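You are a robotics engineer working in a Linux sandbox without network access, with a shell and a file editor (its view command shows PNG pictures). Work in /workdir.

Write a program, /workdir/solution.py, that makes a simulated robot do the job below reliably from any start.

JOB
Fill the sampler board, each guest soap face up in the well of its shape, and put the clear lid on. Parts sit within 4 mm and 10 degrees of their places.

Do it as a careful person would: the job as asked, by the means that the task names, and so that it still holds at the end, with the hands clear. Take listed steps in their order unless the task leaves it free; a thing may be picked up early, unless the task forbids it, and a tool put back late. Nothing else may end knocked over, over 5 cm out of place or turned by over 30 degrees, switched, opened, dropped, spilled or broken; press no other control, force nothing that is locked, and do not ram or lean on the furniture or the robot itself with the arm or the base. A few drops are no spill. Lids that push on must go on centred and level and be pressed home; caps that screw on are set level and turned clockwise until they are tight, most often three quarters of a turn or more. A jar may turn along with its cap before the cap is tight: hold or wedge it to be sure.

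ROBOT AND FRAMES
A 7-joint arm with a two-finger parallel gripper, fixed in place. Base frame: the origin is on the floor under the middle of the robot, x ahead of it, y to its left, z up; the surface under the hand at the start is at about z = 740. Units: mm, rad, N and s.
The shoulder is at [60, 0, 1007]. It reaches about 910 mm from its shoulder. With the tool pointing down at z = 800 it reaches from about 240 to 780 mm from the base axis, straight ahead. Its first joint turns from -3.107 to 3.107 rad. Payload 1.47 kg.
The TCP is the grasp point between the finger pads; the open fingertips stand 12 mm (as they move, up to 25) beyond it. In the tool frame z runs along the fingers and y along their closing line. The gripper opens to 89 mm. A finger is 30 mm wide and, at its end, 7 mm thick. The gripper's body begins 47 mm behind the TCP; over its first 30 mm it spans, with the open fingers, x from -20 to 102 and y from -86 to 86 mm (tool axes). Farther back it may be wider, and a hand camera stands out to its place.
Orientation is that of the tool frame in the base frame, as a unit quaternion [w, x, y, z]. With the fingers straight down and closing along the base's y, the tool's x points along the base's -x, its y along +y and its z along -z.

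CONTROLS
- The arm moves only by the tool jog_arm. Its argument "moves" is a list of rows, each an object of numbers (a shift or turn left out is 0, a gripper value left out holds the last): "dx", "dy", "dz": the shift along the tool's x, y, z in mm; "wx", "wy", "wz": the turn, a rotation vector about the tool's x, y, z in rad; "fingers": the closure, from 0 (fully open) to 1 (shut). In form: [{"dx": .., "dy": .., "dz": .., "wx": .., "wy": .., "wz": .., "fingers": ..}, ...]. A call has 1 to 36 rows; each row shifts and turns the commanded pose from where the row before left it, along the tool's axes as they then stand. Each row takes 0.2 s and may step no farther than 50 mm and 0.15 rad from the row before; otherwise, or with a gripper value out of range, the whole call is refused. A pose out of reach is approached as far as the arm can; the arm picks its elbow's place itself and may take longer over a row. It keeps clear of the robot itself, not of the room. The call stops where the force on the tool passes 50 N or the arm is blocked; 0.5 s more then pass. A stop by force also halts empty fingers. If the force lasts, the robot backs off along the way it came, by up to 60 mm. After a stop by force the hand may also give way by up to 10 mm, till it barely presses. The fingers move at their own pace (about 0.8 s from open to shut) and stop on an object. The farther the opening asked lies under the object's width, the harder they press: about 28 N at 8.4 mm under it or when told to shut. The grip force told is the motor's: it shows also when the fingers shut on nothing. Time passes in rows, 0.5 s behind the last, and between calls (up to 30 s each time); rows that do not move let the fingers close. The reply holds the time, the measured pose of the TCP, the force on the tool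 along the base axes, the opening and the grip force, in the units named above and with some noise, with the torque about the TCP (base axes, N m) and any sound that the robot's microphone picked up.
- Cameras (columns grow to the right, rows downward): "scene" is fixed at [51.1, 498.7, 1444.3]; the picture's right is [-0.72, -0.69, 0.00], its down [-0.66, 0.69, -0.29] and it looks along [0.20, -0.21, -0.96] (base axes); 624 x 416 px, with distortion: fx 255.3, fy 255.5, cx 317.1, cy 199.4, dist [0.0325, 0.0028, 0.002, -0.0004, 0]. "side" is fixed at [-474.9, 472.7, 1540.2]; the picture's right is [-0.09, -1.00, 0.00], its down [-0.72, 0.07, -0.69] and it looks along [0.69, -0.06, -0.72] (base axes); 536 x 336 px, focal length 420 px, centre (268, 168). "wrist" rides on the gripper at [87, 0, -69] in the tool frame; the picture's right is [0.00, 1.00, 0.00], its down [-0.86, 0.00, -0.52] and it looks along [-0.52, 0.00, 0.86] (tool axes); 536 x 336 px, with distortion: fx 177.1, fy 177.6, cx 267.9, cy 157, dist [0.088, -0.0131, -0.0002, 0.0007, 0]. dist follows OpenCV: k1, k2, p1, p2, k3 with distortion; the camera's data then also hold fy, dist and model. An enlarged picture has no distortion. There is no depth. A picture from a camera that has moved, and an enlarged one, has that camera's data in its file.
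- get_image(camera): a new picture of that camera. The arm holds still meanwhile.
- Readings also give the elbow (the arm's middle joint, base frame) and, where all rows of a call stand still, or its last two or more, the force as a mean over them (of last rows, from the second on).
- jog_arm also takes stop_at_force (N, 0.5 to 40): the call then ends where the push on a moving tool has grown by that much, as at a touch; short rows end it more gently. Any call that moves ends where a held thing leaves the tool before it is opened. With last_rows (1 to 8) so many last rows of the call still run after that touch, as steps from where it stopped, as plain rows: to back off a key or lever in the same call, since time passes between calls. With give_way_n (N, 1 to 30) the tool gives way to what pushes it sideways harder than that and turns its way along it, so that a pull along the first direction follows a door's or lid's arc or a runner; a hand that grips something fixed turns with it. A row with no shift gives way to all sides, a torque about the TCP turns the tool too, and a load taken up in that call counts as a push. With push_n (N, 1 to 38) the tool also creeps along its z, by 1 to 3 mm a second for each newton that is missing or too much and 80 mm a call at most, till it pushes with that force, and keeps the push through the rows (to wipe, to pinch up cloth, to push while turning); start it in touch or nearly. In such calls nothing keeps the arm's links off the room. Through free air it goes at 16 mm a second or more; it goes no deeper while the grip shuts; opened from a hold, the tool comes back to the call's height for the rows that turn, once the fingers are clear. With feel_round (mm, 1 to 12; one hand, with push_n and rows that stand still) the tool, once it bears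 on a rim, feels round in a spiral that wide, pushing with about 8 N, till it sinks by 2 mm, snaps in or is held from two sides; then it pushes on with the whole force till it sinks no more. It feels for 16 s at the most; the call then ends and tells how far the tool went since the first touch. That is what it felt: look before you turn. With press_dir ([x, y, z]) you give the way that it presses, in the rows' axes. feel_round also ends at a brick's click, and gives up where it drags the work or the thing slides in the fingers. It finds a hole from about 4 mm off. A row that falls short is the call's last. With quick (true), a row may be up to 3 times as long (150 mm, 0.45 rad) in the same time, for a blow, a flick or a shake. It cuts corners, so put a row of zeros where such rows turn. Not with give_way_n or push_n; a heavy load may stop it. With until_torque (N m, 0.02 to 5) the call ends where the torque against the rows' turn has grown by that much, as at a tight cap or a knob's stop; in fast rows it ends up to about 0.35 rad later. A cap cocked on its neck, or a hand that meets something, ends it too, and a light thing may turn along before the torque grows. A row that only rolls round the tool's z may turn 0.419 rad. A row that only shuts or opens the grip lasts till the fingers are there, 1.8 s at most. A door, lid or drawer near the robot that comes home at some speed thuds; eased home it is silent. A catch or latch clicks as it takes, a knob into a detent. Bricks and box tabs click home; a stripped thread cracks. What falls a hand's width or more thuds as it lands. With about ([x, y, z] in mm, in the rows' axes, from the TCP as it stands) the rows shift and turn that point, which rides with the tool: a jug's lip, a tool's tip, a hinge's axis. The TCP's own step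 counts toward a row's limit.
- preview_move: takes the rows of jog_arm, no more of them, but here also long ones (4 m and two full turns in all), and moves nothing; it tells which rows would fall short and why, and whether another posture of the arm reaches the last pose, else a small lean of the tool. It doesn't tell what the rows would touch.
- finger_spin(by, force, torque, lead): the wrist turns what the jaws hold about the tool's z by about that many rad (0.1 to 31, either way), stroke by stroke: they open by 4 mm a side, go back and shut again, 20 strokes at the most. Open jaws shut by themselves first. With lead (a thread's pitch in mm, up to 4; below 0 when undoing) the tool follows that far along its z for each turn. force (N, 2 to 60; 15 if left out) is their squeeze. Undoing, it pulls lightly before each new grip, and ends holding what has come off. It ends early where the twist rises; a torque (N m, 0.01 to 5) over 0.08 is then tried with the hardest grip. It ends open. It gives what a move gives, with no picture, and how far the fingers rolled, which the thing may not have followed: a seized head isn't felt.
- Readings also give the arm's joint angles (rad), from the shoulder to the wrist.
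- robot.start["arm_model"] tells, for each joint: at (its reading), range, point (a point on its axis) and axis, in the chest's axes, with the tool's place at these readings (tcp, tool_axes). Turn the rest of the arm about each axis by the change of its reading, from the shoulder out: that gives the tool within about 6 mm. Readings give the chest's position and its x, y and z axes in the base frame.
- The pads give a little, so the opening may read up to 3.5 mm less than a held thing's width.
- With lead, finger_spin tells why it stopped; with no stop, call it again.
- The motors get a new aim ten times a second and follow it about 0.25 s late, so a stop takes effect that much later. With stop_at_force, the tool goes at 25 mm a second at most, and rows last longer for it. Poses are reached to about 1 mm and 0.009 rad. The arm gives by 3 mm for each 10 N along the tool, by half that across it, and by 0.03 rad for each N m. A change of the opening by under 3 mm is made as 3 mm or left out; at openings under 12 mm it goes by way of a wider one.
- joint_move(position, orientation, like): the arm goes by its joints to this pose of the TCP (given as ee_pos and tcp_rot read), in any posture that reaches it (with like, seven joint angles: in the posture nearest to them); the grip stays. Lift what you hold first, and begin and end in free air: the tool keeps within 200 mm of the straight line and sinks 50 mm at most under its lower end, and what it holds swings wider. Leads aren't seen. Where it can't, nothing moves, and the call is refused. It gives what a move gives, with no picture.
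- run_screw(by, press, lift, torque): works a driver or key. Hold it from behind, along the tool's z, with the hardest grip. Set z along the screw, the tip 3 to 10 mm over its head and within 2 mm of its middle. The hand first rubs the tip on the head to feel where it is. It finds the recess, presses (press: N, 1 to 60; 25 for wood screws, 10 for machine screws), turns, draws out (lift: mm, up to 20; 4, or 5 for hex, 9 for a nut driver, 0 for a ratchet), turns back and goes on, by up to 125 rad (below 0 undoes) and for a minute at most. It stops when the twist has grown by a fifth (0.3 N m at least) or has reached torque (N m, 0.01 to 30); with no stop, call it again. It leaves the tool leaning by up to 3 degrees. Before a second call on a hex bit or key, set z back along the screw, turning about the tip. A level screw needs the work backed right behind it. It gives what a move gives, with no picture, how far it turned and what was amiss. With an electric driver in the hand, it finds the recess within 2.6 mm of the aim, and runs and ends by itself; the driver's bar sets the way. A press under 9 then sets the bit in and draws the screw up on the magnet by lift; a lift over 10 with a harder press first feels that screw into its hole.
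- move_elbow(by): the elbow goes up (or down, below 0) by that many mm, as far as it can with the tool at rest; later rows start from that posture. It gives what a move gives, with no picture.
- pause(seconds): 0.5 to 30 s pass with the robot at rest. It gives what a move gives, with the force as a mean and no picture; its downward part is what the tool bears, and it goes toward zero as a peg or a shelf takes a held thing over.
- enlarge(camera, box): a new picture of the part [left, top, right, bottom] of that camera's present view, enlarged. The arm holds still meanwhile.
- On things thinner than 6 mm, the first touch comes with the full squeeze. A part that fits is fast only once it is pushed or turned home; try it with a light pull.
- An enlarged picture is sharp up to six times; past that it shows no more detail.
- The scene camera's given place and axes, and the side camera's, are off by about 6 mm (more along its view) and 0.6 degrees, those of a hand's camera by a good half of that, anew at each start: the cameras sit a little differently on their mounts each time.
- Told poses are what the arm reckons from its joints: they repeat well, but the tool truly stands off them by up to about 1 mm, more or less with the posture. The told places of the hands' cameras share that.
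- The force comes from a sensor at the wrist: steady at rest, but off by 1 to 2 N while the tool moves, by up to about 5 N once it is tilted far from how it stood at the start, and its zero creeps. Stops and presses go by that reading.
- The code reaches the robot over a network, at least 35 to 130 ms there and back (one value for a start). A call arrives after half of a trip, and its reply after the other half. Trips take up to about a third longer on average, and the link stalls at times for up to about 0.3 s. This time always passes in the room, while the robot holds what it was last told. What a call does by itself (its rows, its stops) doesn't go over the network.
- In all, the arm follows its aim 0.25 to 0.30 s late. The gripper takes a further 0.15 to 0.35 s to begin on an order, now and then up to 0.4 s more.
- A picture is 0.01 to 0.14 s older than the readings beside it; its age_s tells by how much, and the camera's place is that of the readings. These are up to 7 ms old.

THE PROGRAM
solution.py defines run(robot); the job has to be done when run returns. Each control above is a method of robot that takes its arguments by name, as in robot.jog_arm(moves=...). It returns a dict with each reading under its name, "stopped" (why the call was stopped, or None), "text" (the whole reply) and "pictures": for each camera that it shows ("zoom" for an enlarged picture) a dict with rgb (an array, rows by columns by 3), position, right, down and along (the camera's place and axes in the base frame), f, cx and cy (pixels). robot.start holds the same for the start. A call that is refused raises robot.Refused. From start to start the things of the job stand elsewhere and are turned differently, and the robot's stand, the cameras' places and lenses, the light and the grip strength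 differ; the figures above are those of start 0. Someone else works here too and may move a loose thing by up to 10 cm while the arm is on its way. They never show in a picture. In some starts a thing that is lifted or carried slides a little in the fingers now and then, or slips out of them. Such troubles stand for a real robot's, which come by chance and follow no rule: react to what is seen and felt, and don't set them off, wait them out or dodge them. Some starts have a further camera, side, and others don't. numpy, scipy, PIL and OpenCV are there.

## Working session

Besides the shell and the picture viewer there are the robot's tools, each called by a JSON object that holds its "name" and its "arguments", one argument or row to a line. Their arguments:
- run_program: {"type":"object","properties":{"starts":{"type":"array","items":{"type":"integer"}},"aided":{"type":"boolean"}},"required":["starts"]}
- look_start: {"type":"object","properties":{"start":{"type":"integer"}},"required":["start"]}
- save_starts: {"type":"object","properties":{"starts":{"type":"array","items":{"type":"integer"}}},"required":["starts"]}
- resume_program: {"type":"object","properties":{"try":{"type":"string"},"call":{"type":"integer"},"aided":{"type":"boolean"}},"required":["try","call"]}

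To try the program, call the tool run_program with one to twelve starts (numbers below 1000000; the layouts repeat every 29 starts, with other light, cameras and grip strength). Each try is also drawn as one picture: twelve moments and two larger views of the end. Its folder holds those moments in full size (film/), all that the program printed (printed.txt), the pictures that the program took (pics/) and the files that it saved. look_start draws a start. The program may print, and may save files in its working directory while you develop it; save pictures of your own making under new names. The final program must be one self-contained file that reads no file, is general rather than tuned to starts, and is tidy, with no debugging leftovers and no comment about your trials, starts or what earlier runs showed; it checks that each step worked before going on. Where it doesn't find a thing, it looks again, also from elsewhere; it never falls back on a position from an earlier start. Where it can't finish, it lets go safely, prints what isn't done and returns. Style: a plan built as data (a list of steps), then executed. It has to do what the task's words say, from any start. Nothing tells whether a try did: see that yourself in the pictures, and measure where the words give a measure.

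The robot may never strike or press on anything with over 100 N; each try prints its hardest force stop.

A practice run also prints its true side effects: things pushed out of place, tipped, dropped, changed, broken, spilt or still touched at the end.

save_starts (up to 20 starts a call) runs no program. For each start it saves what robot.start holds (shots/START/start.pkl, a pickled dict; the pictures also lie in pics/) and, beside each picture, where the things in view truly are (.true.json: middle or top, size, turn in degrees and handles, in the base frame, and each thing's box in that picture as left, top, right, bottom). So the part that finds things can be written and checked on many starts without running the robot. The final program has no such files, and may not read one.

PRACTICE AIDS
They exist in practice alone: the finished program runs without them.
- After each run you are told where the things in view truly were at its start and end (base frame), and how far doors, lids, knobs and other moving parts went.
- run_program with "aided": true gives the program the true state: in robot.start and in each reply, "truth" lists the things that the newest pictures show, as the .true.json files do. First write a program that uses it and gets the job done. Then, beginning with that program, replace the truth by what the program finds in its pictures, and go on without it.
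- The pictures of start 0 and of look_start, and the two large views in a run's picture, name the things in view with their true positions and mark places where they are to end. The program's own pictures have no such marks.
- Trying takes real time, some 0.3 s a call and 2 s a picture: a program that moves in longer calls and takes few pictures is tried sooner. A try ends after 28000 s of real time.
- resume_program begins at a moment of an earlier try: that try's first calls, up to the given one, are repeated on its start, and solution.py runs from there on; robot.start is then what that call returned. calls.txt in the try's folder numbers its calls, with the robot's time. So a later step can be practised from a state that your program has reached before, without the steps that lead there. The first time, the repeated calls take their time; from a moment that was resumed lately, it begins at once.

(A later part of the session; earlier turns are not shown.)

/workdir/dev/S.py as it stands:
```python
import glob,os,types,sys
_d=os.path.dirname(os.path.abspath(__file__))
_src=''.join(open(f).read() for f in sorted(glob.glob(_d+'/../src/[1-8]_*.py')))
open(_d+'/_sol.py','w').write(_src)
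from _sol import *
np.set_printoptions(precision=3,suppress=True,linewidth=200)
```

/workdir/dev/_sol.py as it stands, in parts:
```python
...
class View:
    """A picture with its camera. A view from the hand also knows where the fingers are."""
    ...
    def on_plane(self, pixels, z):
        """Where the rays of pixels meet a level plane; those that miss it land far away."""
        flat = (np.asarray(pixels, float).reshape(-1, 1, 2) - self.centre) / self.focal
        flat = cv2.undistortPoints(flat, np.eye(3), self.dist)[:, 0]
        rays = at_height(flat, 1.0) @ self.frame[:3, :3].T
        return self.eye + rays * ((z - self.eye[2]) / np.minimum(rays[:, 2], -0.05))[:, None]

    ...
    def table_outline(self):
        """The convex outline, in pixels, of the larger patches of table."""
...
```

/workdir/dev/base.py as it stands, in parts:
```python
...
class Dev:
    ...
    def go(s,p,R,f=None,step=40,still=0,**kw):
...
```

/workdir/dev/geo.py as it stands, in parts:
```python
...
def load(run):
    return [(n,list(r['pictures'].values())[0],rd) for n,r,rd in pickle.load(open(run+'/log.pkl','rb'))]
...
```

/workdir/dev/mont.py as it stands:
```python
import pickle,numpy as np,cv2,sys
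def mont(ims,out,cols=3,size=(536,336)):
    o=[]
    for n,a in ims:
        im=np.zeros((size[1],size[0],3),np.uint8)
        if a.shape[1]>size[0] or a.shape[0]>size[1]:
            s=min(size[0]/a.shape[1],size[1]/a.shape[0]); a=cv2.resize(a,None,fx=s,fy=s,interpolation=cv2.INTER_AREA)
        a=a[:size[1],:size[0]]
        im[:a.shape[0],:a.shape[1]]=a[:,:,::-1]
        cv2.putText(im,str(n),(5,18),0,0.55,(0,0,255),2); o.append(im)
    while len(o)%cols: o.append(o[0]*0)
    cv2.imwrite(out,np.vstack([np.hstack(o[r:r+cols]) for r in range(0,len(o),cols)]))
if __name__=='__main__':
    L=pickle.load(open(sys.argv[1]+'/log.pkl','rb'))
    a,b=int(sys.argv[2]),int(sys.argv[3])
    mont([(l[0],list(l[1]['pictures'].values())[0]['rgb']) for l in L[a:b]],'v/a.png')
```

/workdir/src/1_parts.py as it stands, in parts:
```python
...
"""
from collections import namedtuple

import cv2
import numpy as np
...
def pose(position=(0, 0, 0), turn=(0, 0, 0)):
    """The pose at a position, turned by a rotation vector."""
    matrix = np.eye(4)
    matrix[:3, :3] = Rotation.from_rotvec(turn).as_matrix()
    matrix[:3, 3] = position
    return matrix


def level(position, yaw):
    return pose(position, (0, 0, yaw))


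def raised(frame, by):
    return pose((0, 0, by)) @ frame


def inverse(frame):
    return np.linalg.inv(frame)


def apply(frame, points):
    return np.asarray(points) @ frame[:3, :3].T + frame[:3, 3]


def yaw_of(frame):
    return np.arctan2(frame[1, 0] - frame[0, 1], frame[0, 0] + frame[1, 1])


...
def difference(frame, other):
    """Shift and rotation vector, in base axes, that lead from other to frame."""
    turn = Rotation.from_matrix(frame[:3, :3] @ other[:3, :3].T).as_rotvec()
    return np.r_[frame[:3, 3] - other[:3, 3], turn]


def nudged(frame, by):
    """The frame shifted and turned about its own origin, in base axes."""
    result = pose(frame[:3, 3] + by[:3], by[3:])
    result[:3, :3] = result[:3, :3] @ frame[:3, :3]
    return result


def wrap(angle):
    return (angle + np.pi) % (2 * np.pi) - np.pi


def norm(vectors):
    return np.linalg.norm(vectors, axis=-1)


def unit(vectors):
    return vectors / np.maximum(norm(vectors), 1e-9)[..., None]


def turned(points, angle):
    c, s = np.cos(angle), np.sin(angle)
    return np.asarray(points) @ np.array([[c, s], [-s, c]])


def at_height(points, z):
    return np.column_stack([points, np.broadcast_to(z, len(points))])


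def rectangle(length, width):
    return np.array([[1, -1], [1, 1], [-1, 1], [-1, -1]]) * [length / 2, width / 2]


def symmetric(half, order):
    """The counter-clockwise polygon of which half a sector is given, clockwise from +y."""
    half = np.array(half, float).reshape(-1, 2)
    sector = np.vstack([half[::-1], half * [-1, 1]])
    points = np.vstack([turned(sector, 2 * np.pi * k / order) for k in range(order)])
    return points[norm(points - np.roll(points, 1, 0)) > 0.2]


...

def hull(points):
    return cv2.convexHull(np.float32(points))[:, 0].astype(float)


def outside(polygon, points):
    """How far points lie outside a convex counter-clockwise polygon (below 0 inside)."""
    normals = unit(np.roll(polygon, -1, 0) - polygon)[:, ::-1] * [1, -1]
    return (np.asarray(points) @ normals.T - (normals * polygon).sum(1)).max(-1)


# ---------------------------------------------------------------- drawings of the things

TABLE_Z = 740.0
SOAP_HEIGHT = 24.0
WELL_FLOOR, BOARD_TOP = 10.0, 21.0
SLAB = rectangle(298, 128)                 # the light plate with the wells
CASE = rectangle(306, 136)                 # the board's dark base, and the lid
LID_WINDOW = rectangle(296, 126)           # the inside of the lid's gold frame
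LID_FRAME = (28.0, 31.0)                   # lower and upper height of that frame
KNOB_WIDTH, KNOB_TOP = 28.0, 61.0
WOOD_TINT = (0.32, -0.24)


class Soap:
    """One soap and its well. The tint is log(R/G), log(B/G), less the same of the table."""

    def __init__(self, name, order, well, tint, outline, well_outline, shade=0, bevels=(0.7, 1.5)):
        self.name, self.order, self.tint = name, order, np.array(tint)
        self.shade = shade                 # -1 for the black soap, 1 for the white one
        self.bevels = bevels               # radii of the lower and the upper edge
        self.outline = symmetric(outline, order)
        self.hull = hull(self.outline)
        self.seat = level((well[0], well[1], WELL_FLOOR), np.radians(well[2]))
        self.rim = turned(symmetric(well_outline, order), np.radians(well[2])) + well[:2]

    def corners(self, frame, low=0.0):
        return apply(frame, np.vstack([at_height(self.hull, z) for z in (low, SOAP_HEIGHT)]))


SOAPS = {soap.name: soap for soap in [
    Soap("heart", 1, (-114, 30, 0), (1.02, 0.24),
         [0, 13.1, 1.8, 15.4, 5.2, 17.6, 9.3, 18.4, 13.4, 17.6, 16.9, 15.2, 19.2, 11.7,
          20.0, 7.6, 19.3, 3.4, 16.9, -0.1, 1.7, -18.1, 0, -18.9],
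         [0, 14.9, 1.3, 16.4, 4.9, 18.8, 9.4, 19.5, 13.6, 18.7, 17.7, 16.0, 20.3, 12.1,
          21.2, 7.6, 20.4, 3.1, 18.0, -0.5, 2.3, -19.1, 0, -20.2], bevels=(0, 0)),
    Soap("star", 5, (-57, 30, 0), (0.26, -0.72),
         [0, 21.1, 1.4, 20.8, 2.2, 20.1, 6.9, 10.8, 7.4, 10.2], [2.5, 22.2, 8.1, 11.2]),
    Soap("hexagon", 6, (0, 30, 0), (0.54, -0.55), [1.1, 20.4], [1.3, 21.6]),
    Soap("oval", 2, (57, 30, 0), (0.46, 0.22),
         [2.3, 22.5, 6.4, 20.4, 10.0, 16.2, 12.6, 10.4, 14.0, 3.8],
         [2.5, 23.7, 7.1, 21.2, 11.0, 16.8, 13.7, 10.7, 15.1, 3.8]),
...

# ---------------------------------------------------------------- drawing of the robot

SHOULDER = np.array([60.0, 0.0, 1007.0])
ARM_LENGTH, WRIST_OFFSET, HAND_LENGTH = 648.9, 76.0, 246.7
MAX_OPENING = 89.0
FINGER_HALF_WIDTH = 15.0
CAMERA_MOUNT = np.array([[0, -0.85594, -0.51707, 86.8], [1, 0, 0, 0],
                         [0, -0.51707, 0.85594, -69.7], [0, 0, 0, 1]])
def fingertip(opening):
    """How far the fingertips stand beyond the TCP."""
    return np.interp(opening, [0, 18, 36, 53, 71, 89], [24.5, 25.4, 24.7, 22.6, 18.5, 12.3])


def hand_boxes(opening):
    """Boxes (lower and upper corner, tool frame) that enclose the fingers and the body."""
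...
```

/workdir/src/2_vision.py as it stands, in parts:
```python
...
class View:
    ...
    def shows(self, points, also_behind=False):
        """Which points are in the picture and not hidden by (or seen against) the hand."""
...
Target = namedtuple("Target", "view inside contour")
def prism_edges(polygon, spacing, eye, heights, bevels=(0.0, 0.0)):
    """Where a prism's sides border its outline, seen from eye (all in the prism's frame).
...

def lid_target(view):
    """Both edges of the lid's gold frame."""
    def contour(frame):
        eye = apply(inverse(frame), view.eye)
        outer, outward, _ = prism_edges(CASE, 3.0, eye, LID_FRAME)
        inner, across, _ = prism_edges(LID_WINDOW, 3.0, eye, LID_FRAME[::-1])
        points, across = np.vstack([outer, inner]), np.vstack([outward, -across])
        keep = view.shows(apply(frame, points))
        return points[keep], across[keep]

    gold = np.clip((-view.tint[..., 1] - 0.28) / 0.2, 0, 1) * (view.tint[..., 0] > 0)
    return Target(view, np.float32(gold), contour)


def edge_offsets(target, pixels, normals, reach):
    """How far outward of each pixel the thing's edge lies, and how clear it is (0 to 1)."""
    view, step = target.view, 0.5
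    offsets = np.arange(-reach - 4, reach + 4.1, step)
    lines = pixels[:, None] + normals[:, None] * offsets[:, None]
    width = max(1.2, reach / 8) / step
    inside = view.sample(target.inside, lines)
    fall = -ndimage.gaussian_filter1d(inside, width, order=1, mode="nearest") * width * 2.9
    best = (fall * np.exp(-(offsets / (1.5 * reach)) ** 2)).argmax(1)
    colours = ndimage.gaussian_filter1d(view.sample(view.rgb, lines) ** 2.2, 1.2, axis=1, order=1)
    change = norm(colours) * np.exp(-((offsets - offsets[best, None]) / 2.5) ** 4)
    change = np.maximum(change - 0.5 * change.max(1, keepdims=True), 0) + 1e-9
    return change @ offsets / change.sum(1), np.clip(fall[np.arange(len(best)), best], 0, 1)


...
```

```bash
cd /workdir && python3 - <<'E'
s=open('src/1_parts.py').read()
a=s.index('# ---------------------------------------------------------------- drawings of the things')
b=s.index('# ---------------------------------------------------------------- drawing of the robot')
new='''# ---------------------------------------------------------------- drawings of the things

TABLE_Z = 740.0
SOAP_HEIGHT = 24.0
WELL_FLOOR, BOARD_TOP = 10.0, 21.0         # the lid rests at the height of the wells' floors
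SLAB = rectangle(298, 128)                 # the light plate with the wells
CASE = rectangle(306, 136)                 # the board's dark base, and the lid
LID_FRAME = (29.0, 33.0)                   # lower and upper height of the lid's gold frame
KNOB_WIDTH, KNOB_TOP = 28.0, 61.0
WOOD_TINT = (0.32, -0.24)


class Soap:
    """One soap and its well; a soap's origin lies in its underside.

    order is that of its symmetry, well the place (x, y, degrees) on the board, and tint the
    colour as log(R/G), log(B/G), less the same of the table. grips are the closing lines in
    degrees that hold it, each with a cost. shade is -1 for black and 1 for white, and bevels
    are the radii of the lower and the upper edge.
    """

    def __init__(self, name, order, well, tint, grips, outline, rim, shade=0, bevels=(0.7, 1.5)):
        self.name, self.order, self.tint = name, order, np.array(tint)
        self.shade, self.bevels = shade, bevels
        self.outline = symmetric(outline, order)
        self.hull = hull(self.outline)
        self.seat = level((well[0], well[1], WELL_FLOOR), np.radians(well[2]))
        self.rim = turned(symmetric(rim, order), np.radians(well[2])) + well[:2]
        self.turns = [level((0, 0, 0), 2 * np.pi * k / order) for k in range(order)]
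        self.grips = {(mirror * degrees + 360 * k // order) % 180: cost
                      for degrees, cost in grips.items() for k in range(order) for mirror in (1, -1)}

    def corners(self, frame, low=0.0):
        return apply(frame, np.vstack([at_height(self.hull, z) for z in (low, SOAP_HEIGHT)]))


SOAPS = {soap.name: soap for soap in [
    Soap("moon", 1, (114, 30, -90), (-0.20, 0.40), {0: 0, 12: 0.5, 24: 2},
         [0, 4.9, 5.7, 5.8, 10.4, 8.2, 15.8, 13.3, 17.3, 14.3, 18.8, 14.4, 20.0, 13.5,
          21.1, 11.1, 22.0, 4.8, 21.4, -0.7, 19.2, -5.9, 15.7, -10.4, 10.7, -14.3,
          5.4, -16.4, 0, -17.1],
         [0, 6.1, 5.6, 7.0, 10.3, 9.3, 16.5, 15.7, 19.3, 15.6, 21.1, 13.9, 22.4, 10.5,
          23.1, 5.3, 22.3, -1.2, 20.0, -6.7, 16.3, -11.4, 11.3, -15.3, 5.9, -17.4, 0, -18.2]),
    Soap("star", 5, (-57, 30, 0), (0.26, -0.72), {90: 0},
         [0, 21.1, 1.4, 20.8, 2.2, 20.1, 6.9, 10.8, 7.4, 10.2], [2.5, 22.2, 8.1, 11.2]),
    Soap("triangle", 3, (57, -30, 0), (0.30, 0.54), {90: 0},
         [1.3, 23.2, 2.5, 22.4, 3.2, 21.5], [1.6, 24.5, 3.9, 22.5]),
    Soap("heart", 1, (-114, 30, 0), (1.02, 0.24), {90: 0, 40: 0, 0: 2},
         [0, 13.1, 1.8, 15.4, 5.2, 17.6, 9.3, 18.4, 13.4, 17.6, 16.9, 15.2, 19.2, 11.7,
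          20.0, 7.6, 19.3, 3.4, 16.9, -0.1, 1.7, -18.1, 0, -18.9],
         [0, 14.9, 1.3, 16.4, 4.9, 18.8, 9.4, 19.5, 13.6, 18.7, 17.7, 16.0, 20.3, 12.1,
          21.2, 7.6, 20.4, 3.1, 18.0, -0.5, 2.3, -19.1, 0, -20.2], bevels=(0, 0)),
    Soap("hexagon", 6, (0, 30, 0), (0.54, -0.55), {0: 0}, [1.1, 20.4], [1.3, 21.6]),
    Soap("clover", 4, (-114, -30, 0), (-0.16, -0.50), {45: 0},
         [0, 20.6, 5.0, 19.3, 8.7, 15.6, 10.1, 11.1], [0, 21.8, 5.7, 20.3, 9.7, 16.3, 11.2, 11.2]),
    Soap("diamond", 2, (114, -30, 0), (0.12, 0.04), {32: 0},
         [0, 24.8, 1.4, 24.5, 2.3, 23.6, 16.3, 1.1], [2.4, 25.9, 17.5, 1.4], shade=1),
    Soap("square", 4, (0, -30, 0), (0.10, 0.13), {0: 0},
         [14.0, 17.0, 16.1, 16.1], [14.2, 18.2, 17.0, 17.0], shade=-1),
    Soap("drop", 1, (-57, -30, 0), (-0.55, 0.08), {0: 0, 26: 0.3},
         [0, 22.6, 1.2, 22.2, 2.2, 20.9, 13.4, -1.5, 14.5, -7.1, 13.4, -12.6, 10.2, -17.3,
          5.5, -20.4, 0, -21.4],
         [0, 24.3, 2.1, 23.4, 14.5, -1.1, 15.7, -7.0, 14.5, -13.0, 11.1, -18.0, 6.0, -21.4,
          0, -22.6]),
    Soap("oval", 2, (57, 30, 0), (0.46, 0.22), {0: 0},
         [2.3, 22.5, 6.4, 20.4, 10.0, 16.2, 12.6, 10.4, 14.0, 3.8],
         [2.5, 23.7, 7.1, 21.2, 11.0, 16.8, 13.7, 10.7, 15.1, 3.8]),
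]}


'''
s=s[:a]+new+s[b:]
s=s.replace("from collections import namedtuple\n","from collections import namedtuple\nfrom functools import lru_cache\n")
s=s.replace('''def hull(points):''','''def circle(radius):
    return symmetric([radius * np.sin(np.pi / 24), radius * np.cos(np.pi / 24)], 24)


def hull(points):''')
open('src/1_parts.py','w').write(s)

s=open('src/2_vision.py').read()
a=s.index('def lid_target'); b=s.index('def edge_offsets')
s=s[:a]+'''def lid_target(view):
    """The outer edge of the lid's gold frame."""
    def contour(frame):
        points, across, _ = prism_edges(CASE, 2.0, apply(inverse(frame), view.eye), LID_FRAME)
        keep = view.shows(apply(frame, points))
        return points[keep], across[keep]

    gold = np.clip((-view.tint[..., 1] - 0.2) / 0.25, 0, 1) * (view.tint[..., 0] > -0.05)
    return Target(view, np.float32(gold), contour)


'''+s[b:]
open('src/2_vision.py','w').write(s)
E
cat > src/3_arm.py <<'E'


# ---------------------------------------------------------------- moving the arm

DOWN = pose(turn=(np.pi, 0, 0))
MAX_STRETCH, MAX_ROLL = 640.0, 2.6


def tool_pose(position, heading, lean=0.0):
    """Fingers down with the camera toward heading; a lean raises the camera's side."""
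    return level(position, heading) @ DOWN @ pose(turn=(0, lean, 0))


def radius_of(point):
    return np.hypot(point[0] - SHOULDER[0], point[1] - SHOULDER[1])


def azimuth_of(point):
    return np.arctan2(point[1] - SHOULDER[1], point[0] - SHOULDER[0])


def around_shoulder(radius, azimuth, z):
    return np.r_[SHOULDER[:2] + turned([radius, 0], azimuth), z]


def posture_of(tool):
    """The tool's tilt (two angles) and roll, as seen along the outstretched arm."""
    axes = (level((0, 0, 0), -azimuth_of(tool[:3, 3])) @ tool)[:3, :3]
    tilt = unit(np.cross([0, 0, -1], axes[:, 2])) * np.arccos(np.clip(-axes[2, 2], -1, 1))
    x = Rotation.from_rotvec(-tilt).apply(axes[:, 0])
    return np.array([tilt[0], tilt[1], np.arctan2(x[1], x[0])])


def with_posture(position, posture):
    tilted = level(position, azimuth_of(position)) @ pose(turn=(*posture[:2], 0))
    return tilted @ tool_pose((0, 0, 0), posture[2])


def stretch_of(tool):
    """How long the arm has to be for this pose."""
    wrist = tool[:3, 3] - HAND_LENGTH * tool[:3, 2] - SHOULDER
    along = wrist @ tool[:3, 2]
    return np.hypot(along, norm(wrist - along * tool[:3, 2]) - WRIST_OFFSET)


def is_cramped(tool):
    return min(radius_of(tool[:3, 3]), radius_of(tool[:3, 3] - HAND_LENGTH * tool[:3, 2])) < 190


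def within_reach(tool):
    """The pose, shifted toward or away from the shoulder as far as the arm needs it."""
    outward = pose(around_shoulder(4.0, azimuth_of(tool[:3, 3]), SHOULDER[2]) - SHOULDER)
    while stretch_of(tool) > MAX_STRETCH + 5 and not is_cramped(tool):
        tool = inverse(outward) @ tool
    while is_cramped(tool):
        tool = outward @ tool
    return tool


def viewpoint(point, distance, roll, lean=0.0, slant=0.3):
    """A pose whose camera sees the point from that distance and slant off the vertical."""
    heading = azimuth_of(point) + roll
    eye = point + distance * np.r_[turned([np.sin(slant), 0], heading), np.cos(slant)]
    tool = tool_pose(eye, heading, lean)
    return within_reach(tool @ pose(-CAMERA_MOUNT[:3, 3]))


class Arm:
    """Turns poses into rows of jog_arm and keeps track of the commanded pose."""

    def __init__(self, robot):
        self.robot = robot
        self.read(robot.start)
        self.aim = self.tool

    def read(self, reply):
        w, x, y, z = reply["tcp_rot"]
        self.tool = pose(reply["ee_pos"], Rotation.from_quat([x, y, z, w]).as_rotvec())
        self.opening, self.stopped = reply["opening"], reply["stopped"]
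        self.wrist_roll = -reply["joint angles"][6]

    def way_to(self, target):
        """Poses along a straight line that gives the robot's own stand a wide berth."""
        ends = np.array([self.aim[:3, 3], target[:3, 3]])
        postures = np.array([posture_of(self.aim), posture_of(target)])
        postures[0, 2] = self.wrist_roll + wrap(postures[0, 2] - self.wrist_roll)
        berths = np.minimum([radius_of(end) for end in ends], 360)
        count = int(3 * norm(ends[1] - ends[0]) / 4 + 60 * norm(postures[1] - postures[0])) + 2
        for share in np.linspace(0, 1, count)[1:-1]:
            mix = np.array([1 - share, share])
            point = mix @ ends
            point = around_shoulder(max(radius_of(point), mix @ berths), azimuth_of(point), point[2])
            yield with_posture(point, mix @ postures)
        yield target

    def rows_to(self, target, step):
        def row(start, end):
            shift = inverse(start) @ end
            return np.r_[shift[:3, 3], Rotation.from_matrix(shift[:3, :3]).as_rotvec()]

        rows, start, last = [], self.aim, None
        for point in self.way_to(target):
            longer = row(start, point)
            if last is not None and (norm(longer[:3]) > step or norm(longer[3:]) > 0.14):
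                rows.append(row(start, last))
                start = last
            last = point
        rows.append(row(start, target))
        return [dict(zip(("dx", "dy", "dz", "wx", "wy", "wz"), map(float, row))) for row in rows]

    def move(self, target, opening=None, step=40.0, touch=None):
        """Go to a pose, or with touch until that force is felt. Tells whether it got there."""
        rows = self.rows_to(target, step)
        if opening is not None:
            rows[0]["fingers"] = closure(opening)
        guard = {} if touch is None else {"stop_at_force": touch}
        rows += [{"dx": 0.0}] * (0 if guard else 2)
        for first in range(0, len(rows), 36):
            self.read(self.robot.jog_arm(moves=rows[first:first + 36], **guard))
            if self.stopped:
                break
        miss = difference(self.tool, target)
        arrived = not self.stopped and norm(miss[:3]) < 3 and norm(miss[3:]) < 0.03
        self.aim = nudged(target, 0.2 * miss) if arrived else self.tool
        return arrived

    def set_fingers(self, opening):
        self.read(self.robot.jog_arm(moves=[{"fingers": closure(opening)}] + [{"dx": 0.0}] * 3))

    def raise_elbow(self):
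        """Bring the elbow back up if it has wandered off to one side."""
        if abs(wrap(self.wrist_roll - posture_of(self.tool)[2])) > 0.35:
            self.read(self.robot.move_elbow(by=300))


def closure(opening):
    return float(np.clip(1 - opening / MAX_OPENING, 0, 1))
E
cat > src/4_plan.py <<'E'


# ---------------------------------------------------------------- choosing a grip

Grip = namedtuple("Grip", "tool width lean foot cost")   # foot: height of the fingers' lowest edge
Obstacle = namedtuple("Obstacle", "outline top")

TIP_HEIGHT = 13.0      # of the fingertips above a soap's underside
TIP_MARGIN = 1.5       # kept between the fingertips and the board
PICK_PLAY, RELEASE_PLAY = 10.0, 5.0
LIFT = 65.0


def obstacle(frame, outline, height):
    return Obstacle(apply(frame, at_height(outline, 0.0))[:, :2], frame[2, 3] + height)


@lru_cache(maxsize=None)
def hand_points(opening):
    """Points on the surface of the hand, in the tool frame."""
    points = []
    for low, high in hand_boxes(opening):
        counts = np.clip(np.ceil((high - low) / 4) + 1, 2, 9).astype(int)
        grid = np.stack(np.meshgrid(*map(np.linspace, low, high, counts)), -1).reshape(-1, 3)
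        points.append(grid[((grid == low) | (grid == high)).any(1)])
    return np.vstack(points)


def clearance(tool, opening, obstacles):
    """The least distance between the hand and the obstacles, up to 20 mm."""
    points = apply(tool, hand_points(round(opening)))
    least = 20.0
    for outline, top in obstacles:
        low = points[points[:, 2] < top + least]
        if len(low):
            least = min(least, np.maximum(outside(outline, low[:, :2]), low[:, 2] - top).min())
    return least


@lru_cache(maxsize=None)
def grips_of(soap):
    """The ways to hold a soap, with the tool's pose in the soap's frame."""
    grips = []
    for degrees, cost in soap.grips.items():
        for heading in np.radians([degrees + 90, degrees - 90]):
            x, y = turned(soap.hull, -heading).T
            touching = [x[y < y.min() + 0.4], x[y > y.max() - 0.4]]
            middle = (max(side.min() for side in touching) + min(side.max() for side in touching)) / 2
            centre, width = turned([middle, (y.min() + y.max()) / 2], heading), np.ptp(y)
            for lean in np.arange(0, 0.91, 0.075):
                dip = FINGER_HALF_WIDTH * np.sin(lean)
                foot = max(TIP_HEIGHT - dip, 3.5)
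                beyond = (TIP_HEIGHT + 4 - foot - dip) / np.cos(lean)
                tool = tool_pose((*centre, TIP_HEIGHT + 4), heading, lean)
                tool = tool @ pose((0, 0, beyond - fingertip(width)))
                grips.append(Grip(tool, width, lean, foot, cost + 6 * lean + 10 * lean ** 2))
    return grips


def hand_cost(tool, opening, obstacles):
    """How awkward it is to come down to this pose; infinite where it can't be done."""
    roll = abs(posture_of(tool)[2])
    if roll > MAX_ROLL or is_cramped(tool) or max(
            stretch_of(tool), stretch_of(raised(tool, LIFT))) > MAX_STRETCH:
        return np.inf
    room = clearance(tool, opening, obstacles)
    return 0.15 * roll ** 2 + 0.3 * max(4 - room, 0) ** 2 if room > -1 else np.inf


def release_height(grip):
    """How far above the well's floor a soap in this grip has to be let go."""
    return max(BOARD_TOP - WELL_FLOOR + TIP_MARGIN - grip.foot, 0.0)


def seating_costs(soap, board, obstacles):
    """For each grip, the least cost of putting the soap into its well, and the seat for it."""
    options = []
    for grip in grips_of(soap):
        seats = [soap.seat @ turn for turn in soap.turns]
        costs = [hand_cost(raised(board @ seat, release_height(grip)) @ grip.tool,
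                           grip.width + RELEASE_PLAY, obstacles)
                 if grip.lean < 0.5 else np.inf for seat in seats]
        options.append((grip.cost + min(costs), seats[int(np.argmin(costs))]))
    return options


def best_transfer(soap, frame, seating, obstacles):
    """The cost, grip and seat of the best way from a standing soap straight to its well."""
    options = [(cost + hand_cost(frame @ grip.tool, grip.width + PICK_PLAY, obstacles), grip, seat)
               for grip, (cost, seat) in zip(grips_of(soap), seating) if cost < np.inf]
    return min(options, key=lambda option: option[0], default=(np.inf, None, None))


def best_detour(soap, frame, spot, seating, obstacles):
    """The cost, grip and stop of the best way that sets the soap down at a spot first."""
    picks = [(grip.cost / 2 + hand_cost(frame @ grip.tool, grip.width + PICK_PLAY, obstacles), grip)
             for grip in grips_of(soap)]
    picks = sorted((pick for pick in picks if pick[0] < np.inf), key=lambda pick: pick[0])[:8]
    options = []
    for yaw in np.arange(0, 2 * np.pi / soap.order, np.pi / 9):
        stop = level(spot, yaw)
        onward = best_transfer(soap, stop, seating, obstacles)[0]
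        options += [(cost + hand_cost(stop @ grip.tool, grip.width + PICK_PLAY, obstacles) + onward,
                     grip, stop) for cost, grip in picks]
    return min(options, key=lambda option: option[0], default=(np.inf, None, None))
E
cat > dev/t_plan.py <<'E'
from S import *
import json,sys,time
for soap in SOAPS.values():
    b=level((500,0,740),0)
    obs=[obstacle(b@s.seat,s.hull,24) for s in SOAPS.values() if s is not soap]
    print(soap.name,[(round(np.degrees(yaw_of(g.tool@DOWN))+90)%180,round(float(g.width),1),g.tool[:2,3].round(1).tolist(),round(float(clearance(b@soap.seat@g.tool,g.width+5,obs)),1)) for g in grips_of(soap)[::26]])
for i in range(29):
    t0=time.time()
    T={t['name'].split()[0]:t for t in json.load(open(f'../shots/{i}/pics/000_scene.true.json'))['things']}
    F={n:level((*t['centre'][:2],740),np.radians(t['yaw']-(90 if n=='moon' else 0))) for n,t in T.items()}
    if len(F)<12: print(i,'missing',set(SOAPS)-set(F)); continue
    b=F['sampler']; done=[]; o=[]
    for n,soap in SOAPS.items():
        obs=[obstacle(b,CASE,21),obstacle(F['clear'],CASE,33),obstacle(F['clear'],circle(14),61)]+[obstacle(b@s.seat,s.hull,24) if m in done else obstacle(F[m],circle(25),24) for m,s in SOAPS.items() if m!=n]
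        se=seating_costs(soap,b,obs); c,g,seat=best_transfer(soap,F[n],se,obs)
        if c>2.5:
            spot=around_shoulder(560,azimuth_of(F[n][:3,3]),740)
            c2,g2,stop=best_detour(soap,F[n],spot,se,[])
            o.append('%s r%.0f/%.0f direct %.1f%s seat %.1f detour %.1f%s;'%(n,radius_of(F[n][:3,3]),radius_of((b@soap.seat)[:3,3]),c,'(%.2f)'%g.lean if c<99 else '',min(x[0] for x in se),c2,'(%.2f)'%g2.lean if c2<99 else ''))
        done.append(n)
    print(i,*o,'%.1fs'%(time.time()-t0))
E
cd dev && python3 t_plan.py
```

```text
moon [(0, 44.0, [-0.0, 4.8], 3.8), (12, 44.0, [-0.1, 5.2], 2.3), (168, 44.0, [0.1, 5.2], 3.9), (24, 43.7, [0.4, 3.8], 1.2), (156, 43.7, [-0.4, 3.8], 2.5)]
star [(90, 38.8, [-0.0, 1.7], 5.4), (162, 38.8, [-1.6, 0.5], 4.6), (54, 38.8, [-1.0, -1.4], 6.3), (126, 38.8, [1.0, -1.4], 6.3), (18, 38.8, [1.6, 0.5], 4.6)]
triangle [(90, 36.7, [-0.0, 4.8], 4.7), (30, 36.7, [-4.2, -2.4], 4.1), (150, 36.7, [4.2, -2.4], 4.7)]
heart [(90, 37.3, [0.0, -0.3], 6.4), (40, 35.7, [3.2, 3.7], 4.3), (140, 35.7, [-3.2, 3.7], 10.2), (0, 40.0, [-0.0, 7.6], 4.6)]
hexagon [(0, 36.4, [-0.0, 0.0], 4.6), (60, 36.4, [-0.0, -0.0], 8.4), (120, 36.4, [0.0, -0.0], 8.4)]
clover [(45, 34.4, [-0.0, -0.0], 14.1), (135, 34.4, [0.0, -0.0], 12.0)]
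diamond [(32, 28.9, [-0.0, -0.0], 6.4), (148, 28.9, [0.0, -0.0], 10.7)]
square [(0, 34.0, [-0.0, 0.0], 4.8), (90, 34.0, [-0.0, -0.0], 8.1)]
drop [(0, 29.0, [-0.0, -7.1], 7.5), (26, 29.0, [-0.4, -6.3], 5.9), (154, 29.0, [0.4, -6.3], 6.2)]
oval [(0, 28.0, [-0.0, 0.0], 10.3)]
0 diamond r732/466 direct 2.8(0.15) seat 1.0 detour 1.6(0.15); 1.2s
1 diamond r852/537 direct inf seat 1.0 detour 5.3(0.67); square r814/594 direct inf seat 0.8 detour 3.8(0.53); oval r760/512 direct 5.5(0.38) seat 1.0 detour 3.0(0.38); 1.2s
2 heart r793/348 direct 6.3(0.45) seat 0.6 detour 3.1(0.45); 1.3s
3 clover r767/472 direct 4.1(0.30) seat 0.7 detour 2.2(0.30); oval r778/473 direct 4.3(0.30) seat 1.0 detour 2.4(0.30); 1.2s
4 triangle r832/531 direct inf seat 0.5 detour 3.5(0.53); 1.2s
5 moon r760/385 direct 2.9(0.22) seat 0.6 detour 1.5(0.22); diamond r752/392 direct 3.7(0.22) seat 1.1 detour 2.1(0.22); 1.4s
6 diamond r744/389 direct 3.1(0.15) seat 1.0 detour 2.0(0.15); 1.2s
7 oval r757/644 direct 3.8(0.22) seat 1.3 detour 2.3(0.22); 1.2s
8 oval r737/478 direct inf seat 1.2 detour inf; 1.2s
9 1.2s
10 1.2s
11 heart r455/751 direct 3.0(0.15) seat 2.2 detour 2.5(0.00); clover r609/800 direct 5.0(0.38) seat 5.0 detour 5.1(0.00); diamond r748/700 direct 2.8(0.15) seat 1.0 detour 1.7(0.15); drop r533/770 direct 5.2(0.30) seat 4.3 detour 5.0(0.00); 0.9s
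12 1.5s
13 1.3s
14 1.3s
15 1.3s
16 1.2s
17 triangle r826/452 direct inf seat 0.6 detour 3.6(0.53); 1.2s
18 diamond r739/692 direct 3.9(0.22) seat 1.0 detour 2.2(0.22); square r779/589 direct 5.0(0.38) seat 0.8 detour 2.6(0.38); 1.1s
19 diamond r788/489 direct inf seat 1.0 detour 6.3(0.75); square r761/528 direct 3.2(0.22) seat 0.8 detour 2.2(0.22); oval r797/562 direct inf seat 1.0 detour 5.5(0.67); 1.1s
20 oval r851/490 direct inf seat 1.3 detour inf; 1.1s
21 hexagon r756/615 direct 3.0(0.22) seat 0.6 detour 1.6(0.22); 1.2s
22 1.2s
23 oval r736/489 direct 2.7(0.15) seat 1.0 detour 1.6(0.15); 1.2s
24 square r803/564 direct 5.0(0.38) seat 0.7 detour 3.5(0.38); 1.2s
25 diamond r786/616 direct 4.3(0.30) seat 1.0 detour 2.8(0.30); 1.2s
26 1.1s
27 hexagon r753/511 direct 3.0(0.22) seat 0.6 detour 1.7(0.22); square r801/496 direct 6.1(0.45) seat 0.7 detour 3.9(0.45); 1.3s
28 moon r330/306 direct 3.5(0.00) seat 0.6 detour 1.3(0.00); oval r845/361 direct inf seat 1.3 detour inf; 1.4s
```

```bash
cd /workdir && python3 - <<'E'
s=open('src/1_parts.py').read()
s=s.replace("{0: 0, 12: 0.5, 24: 2}","{0: 0, 12: 0.5, 24: 2, 90: 5}")
s=s.replace("(0.12, 0.04), {32: 0}","(0.12, 0.04), {32: 0, 0: 5, 90: 8}")
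s=s.replace("(0.46, 0.22), {0: 0}","(0.46, 0.22), {0: 0, 25: 5, 55: 8, 90: 6}")
s=s.replace("{0: 0, 26: 0.3}","{0: 0, 26: 0.3, 90: 6}")
s=s.replace("(-0.16, -0.50), {45: 0}","(-0.16, -0.50), {45: 0, 0: 5}")
s=s.replace("(0.10, 0.13), {0: 0}","(0.10, 0.13), {0: 0, 45: 8}")
open('src/1_parts.py','w').write(s)
E
cd dev && python3 t_plan.py | tail -29 | grep inf; cat > t_table.py <<'E'
from S import *
import json,pickle
from mont import mont
ims=[]
for i in range(29):
    s=pickle.load(open(f'../shots/{i}/start.pkl','rb'))
    T={t['name'].split()[0]:t for t in json.load(open(f'../shots/{i}/pics/000_scene.true.json'))['things']}
    im=np.zeros((300,300,3),np.uint8)+60
    px=lambda P:np.int32(np.asarray(P)[...,:2]*[1,-1]/8+[110,160])
    for cam,c in (('scene',(255,255,0)),('side',(0,255,255))):
        v=View(s['pictures'][cam]); P=hull(v.on_plane(v.table_outline(),740)[:,:2]); cv2.polylines(im,[px(P)],True,c)
    for n,t in T.items():
        if n in SOAPS: cv2.circle(im,tuple(px(t['centre'])),3,(255,0,0),-1)
        else: cv2.polylines(im,[px(apply(level(t['centre'],np.radians(t['yaw'])),at_height(CASE,0)))],True,(255,255,255) if n=='clear' else (255,150,0))
    cv2.circle(im,tuple(px(SHOULDER)),10,(0,255,0)); cv2.circle(im,tuple(px(s['ee_pos'])),4,(0,255,0))
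    ims.append((i,im))
mont(ims,'../v/a.png',cols=6,size=(300,300))
E
python3 t_table.py
```

```text
1 diamond r852/537 direct inf seat 1.0 detour 5.3(0.67); square r814/594 direct 14.1(0.45) seat 0.8 detour 3.8(0.53); oval r760/512 direct 5.5(0.38) seat 1.0 detour 3.0(0.38); 1.8s
4 triangle r832/531 direct inf seat 0.5 detour 3.5(0.53); 2.4s
17 triangle r826/452 direct inf seat 0.6 detour 3.6(0.53); 2.0s
20 oval r851/490 direct inf seat 1.3 detour 9.6(0.75); 1.6s
28 moon r330/306 direct 3.5(0.00) seat 0.6 detour 1.3(0.00); oval r845/361 direct inf seat 1.3 detour 8.9(0.60); 2.1s
```

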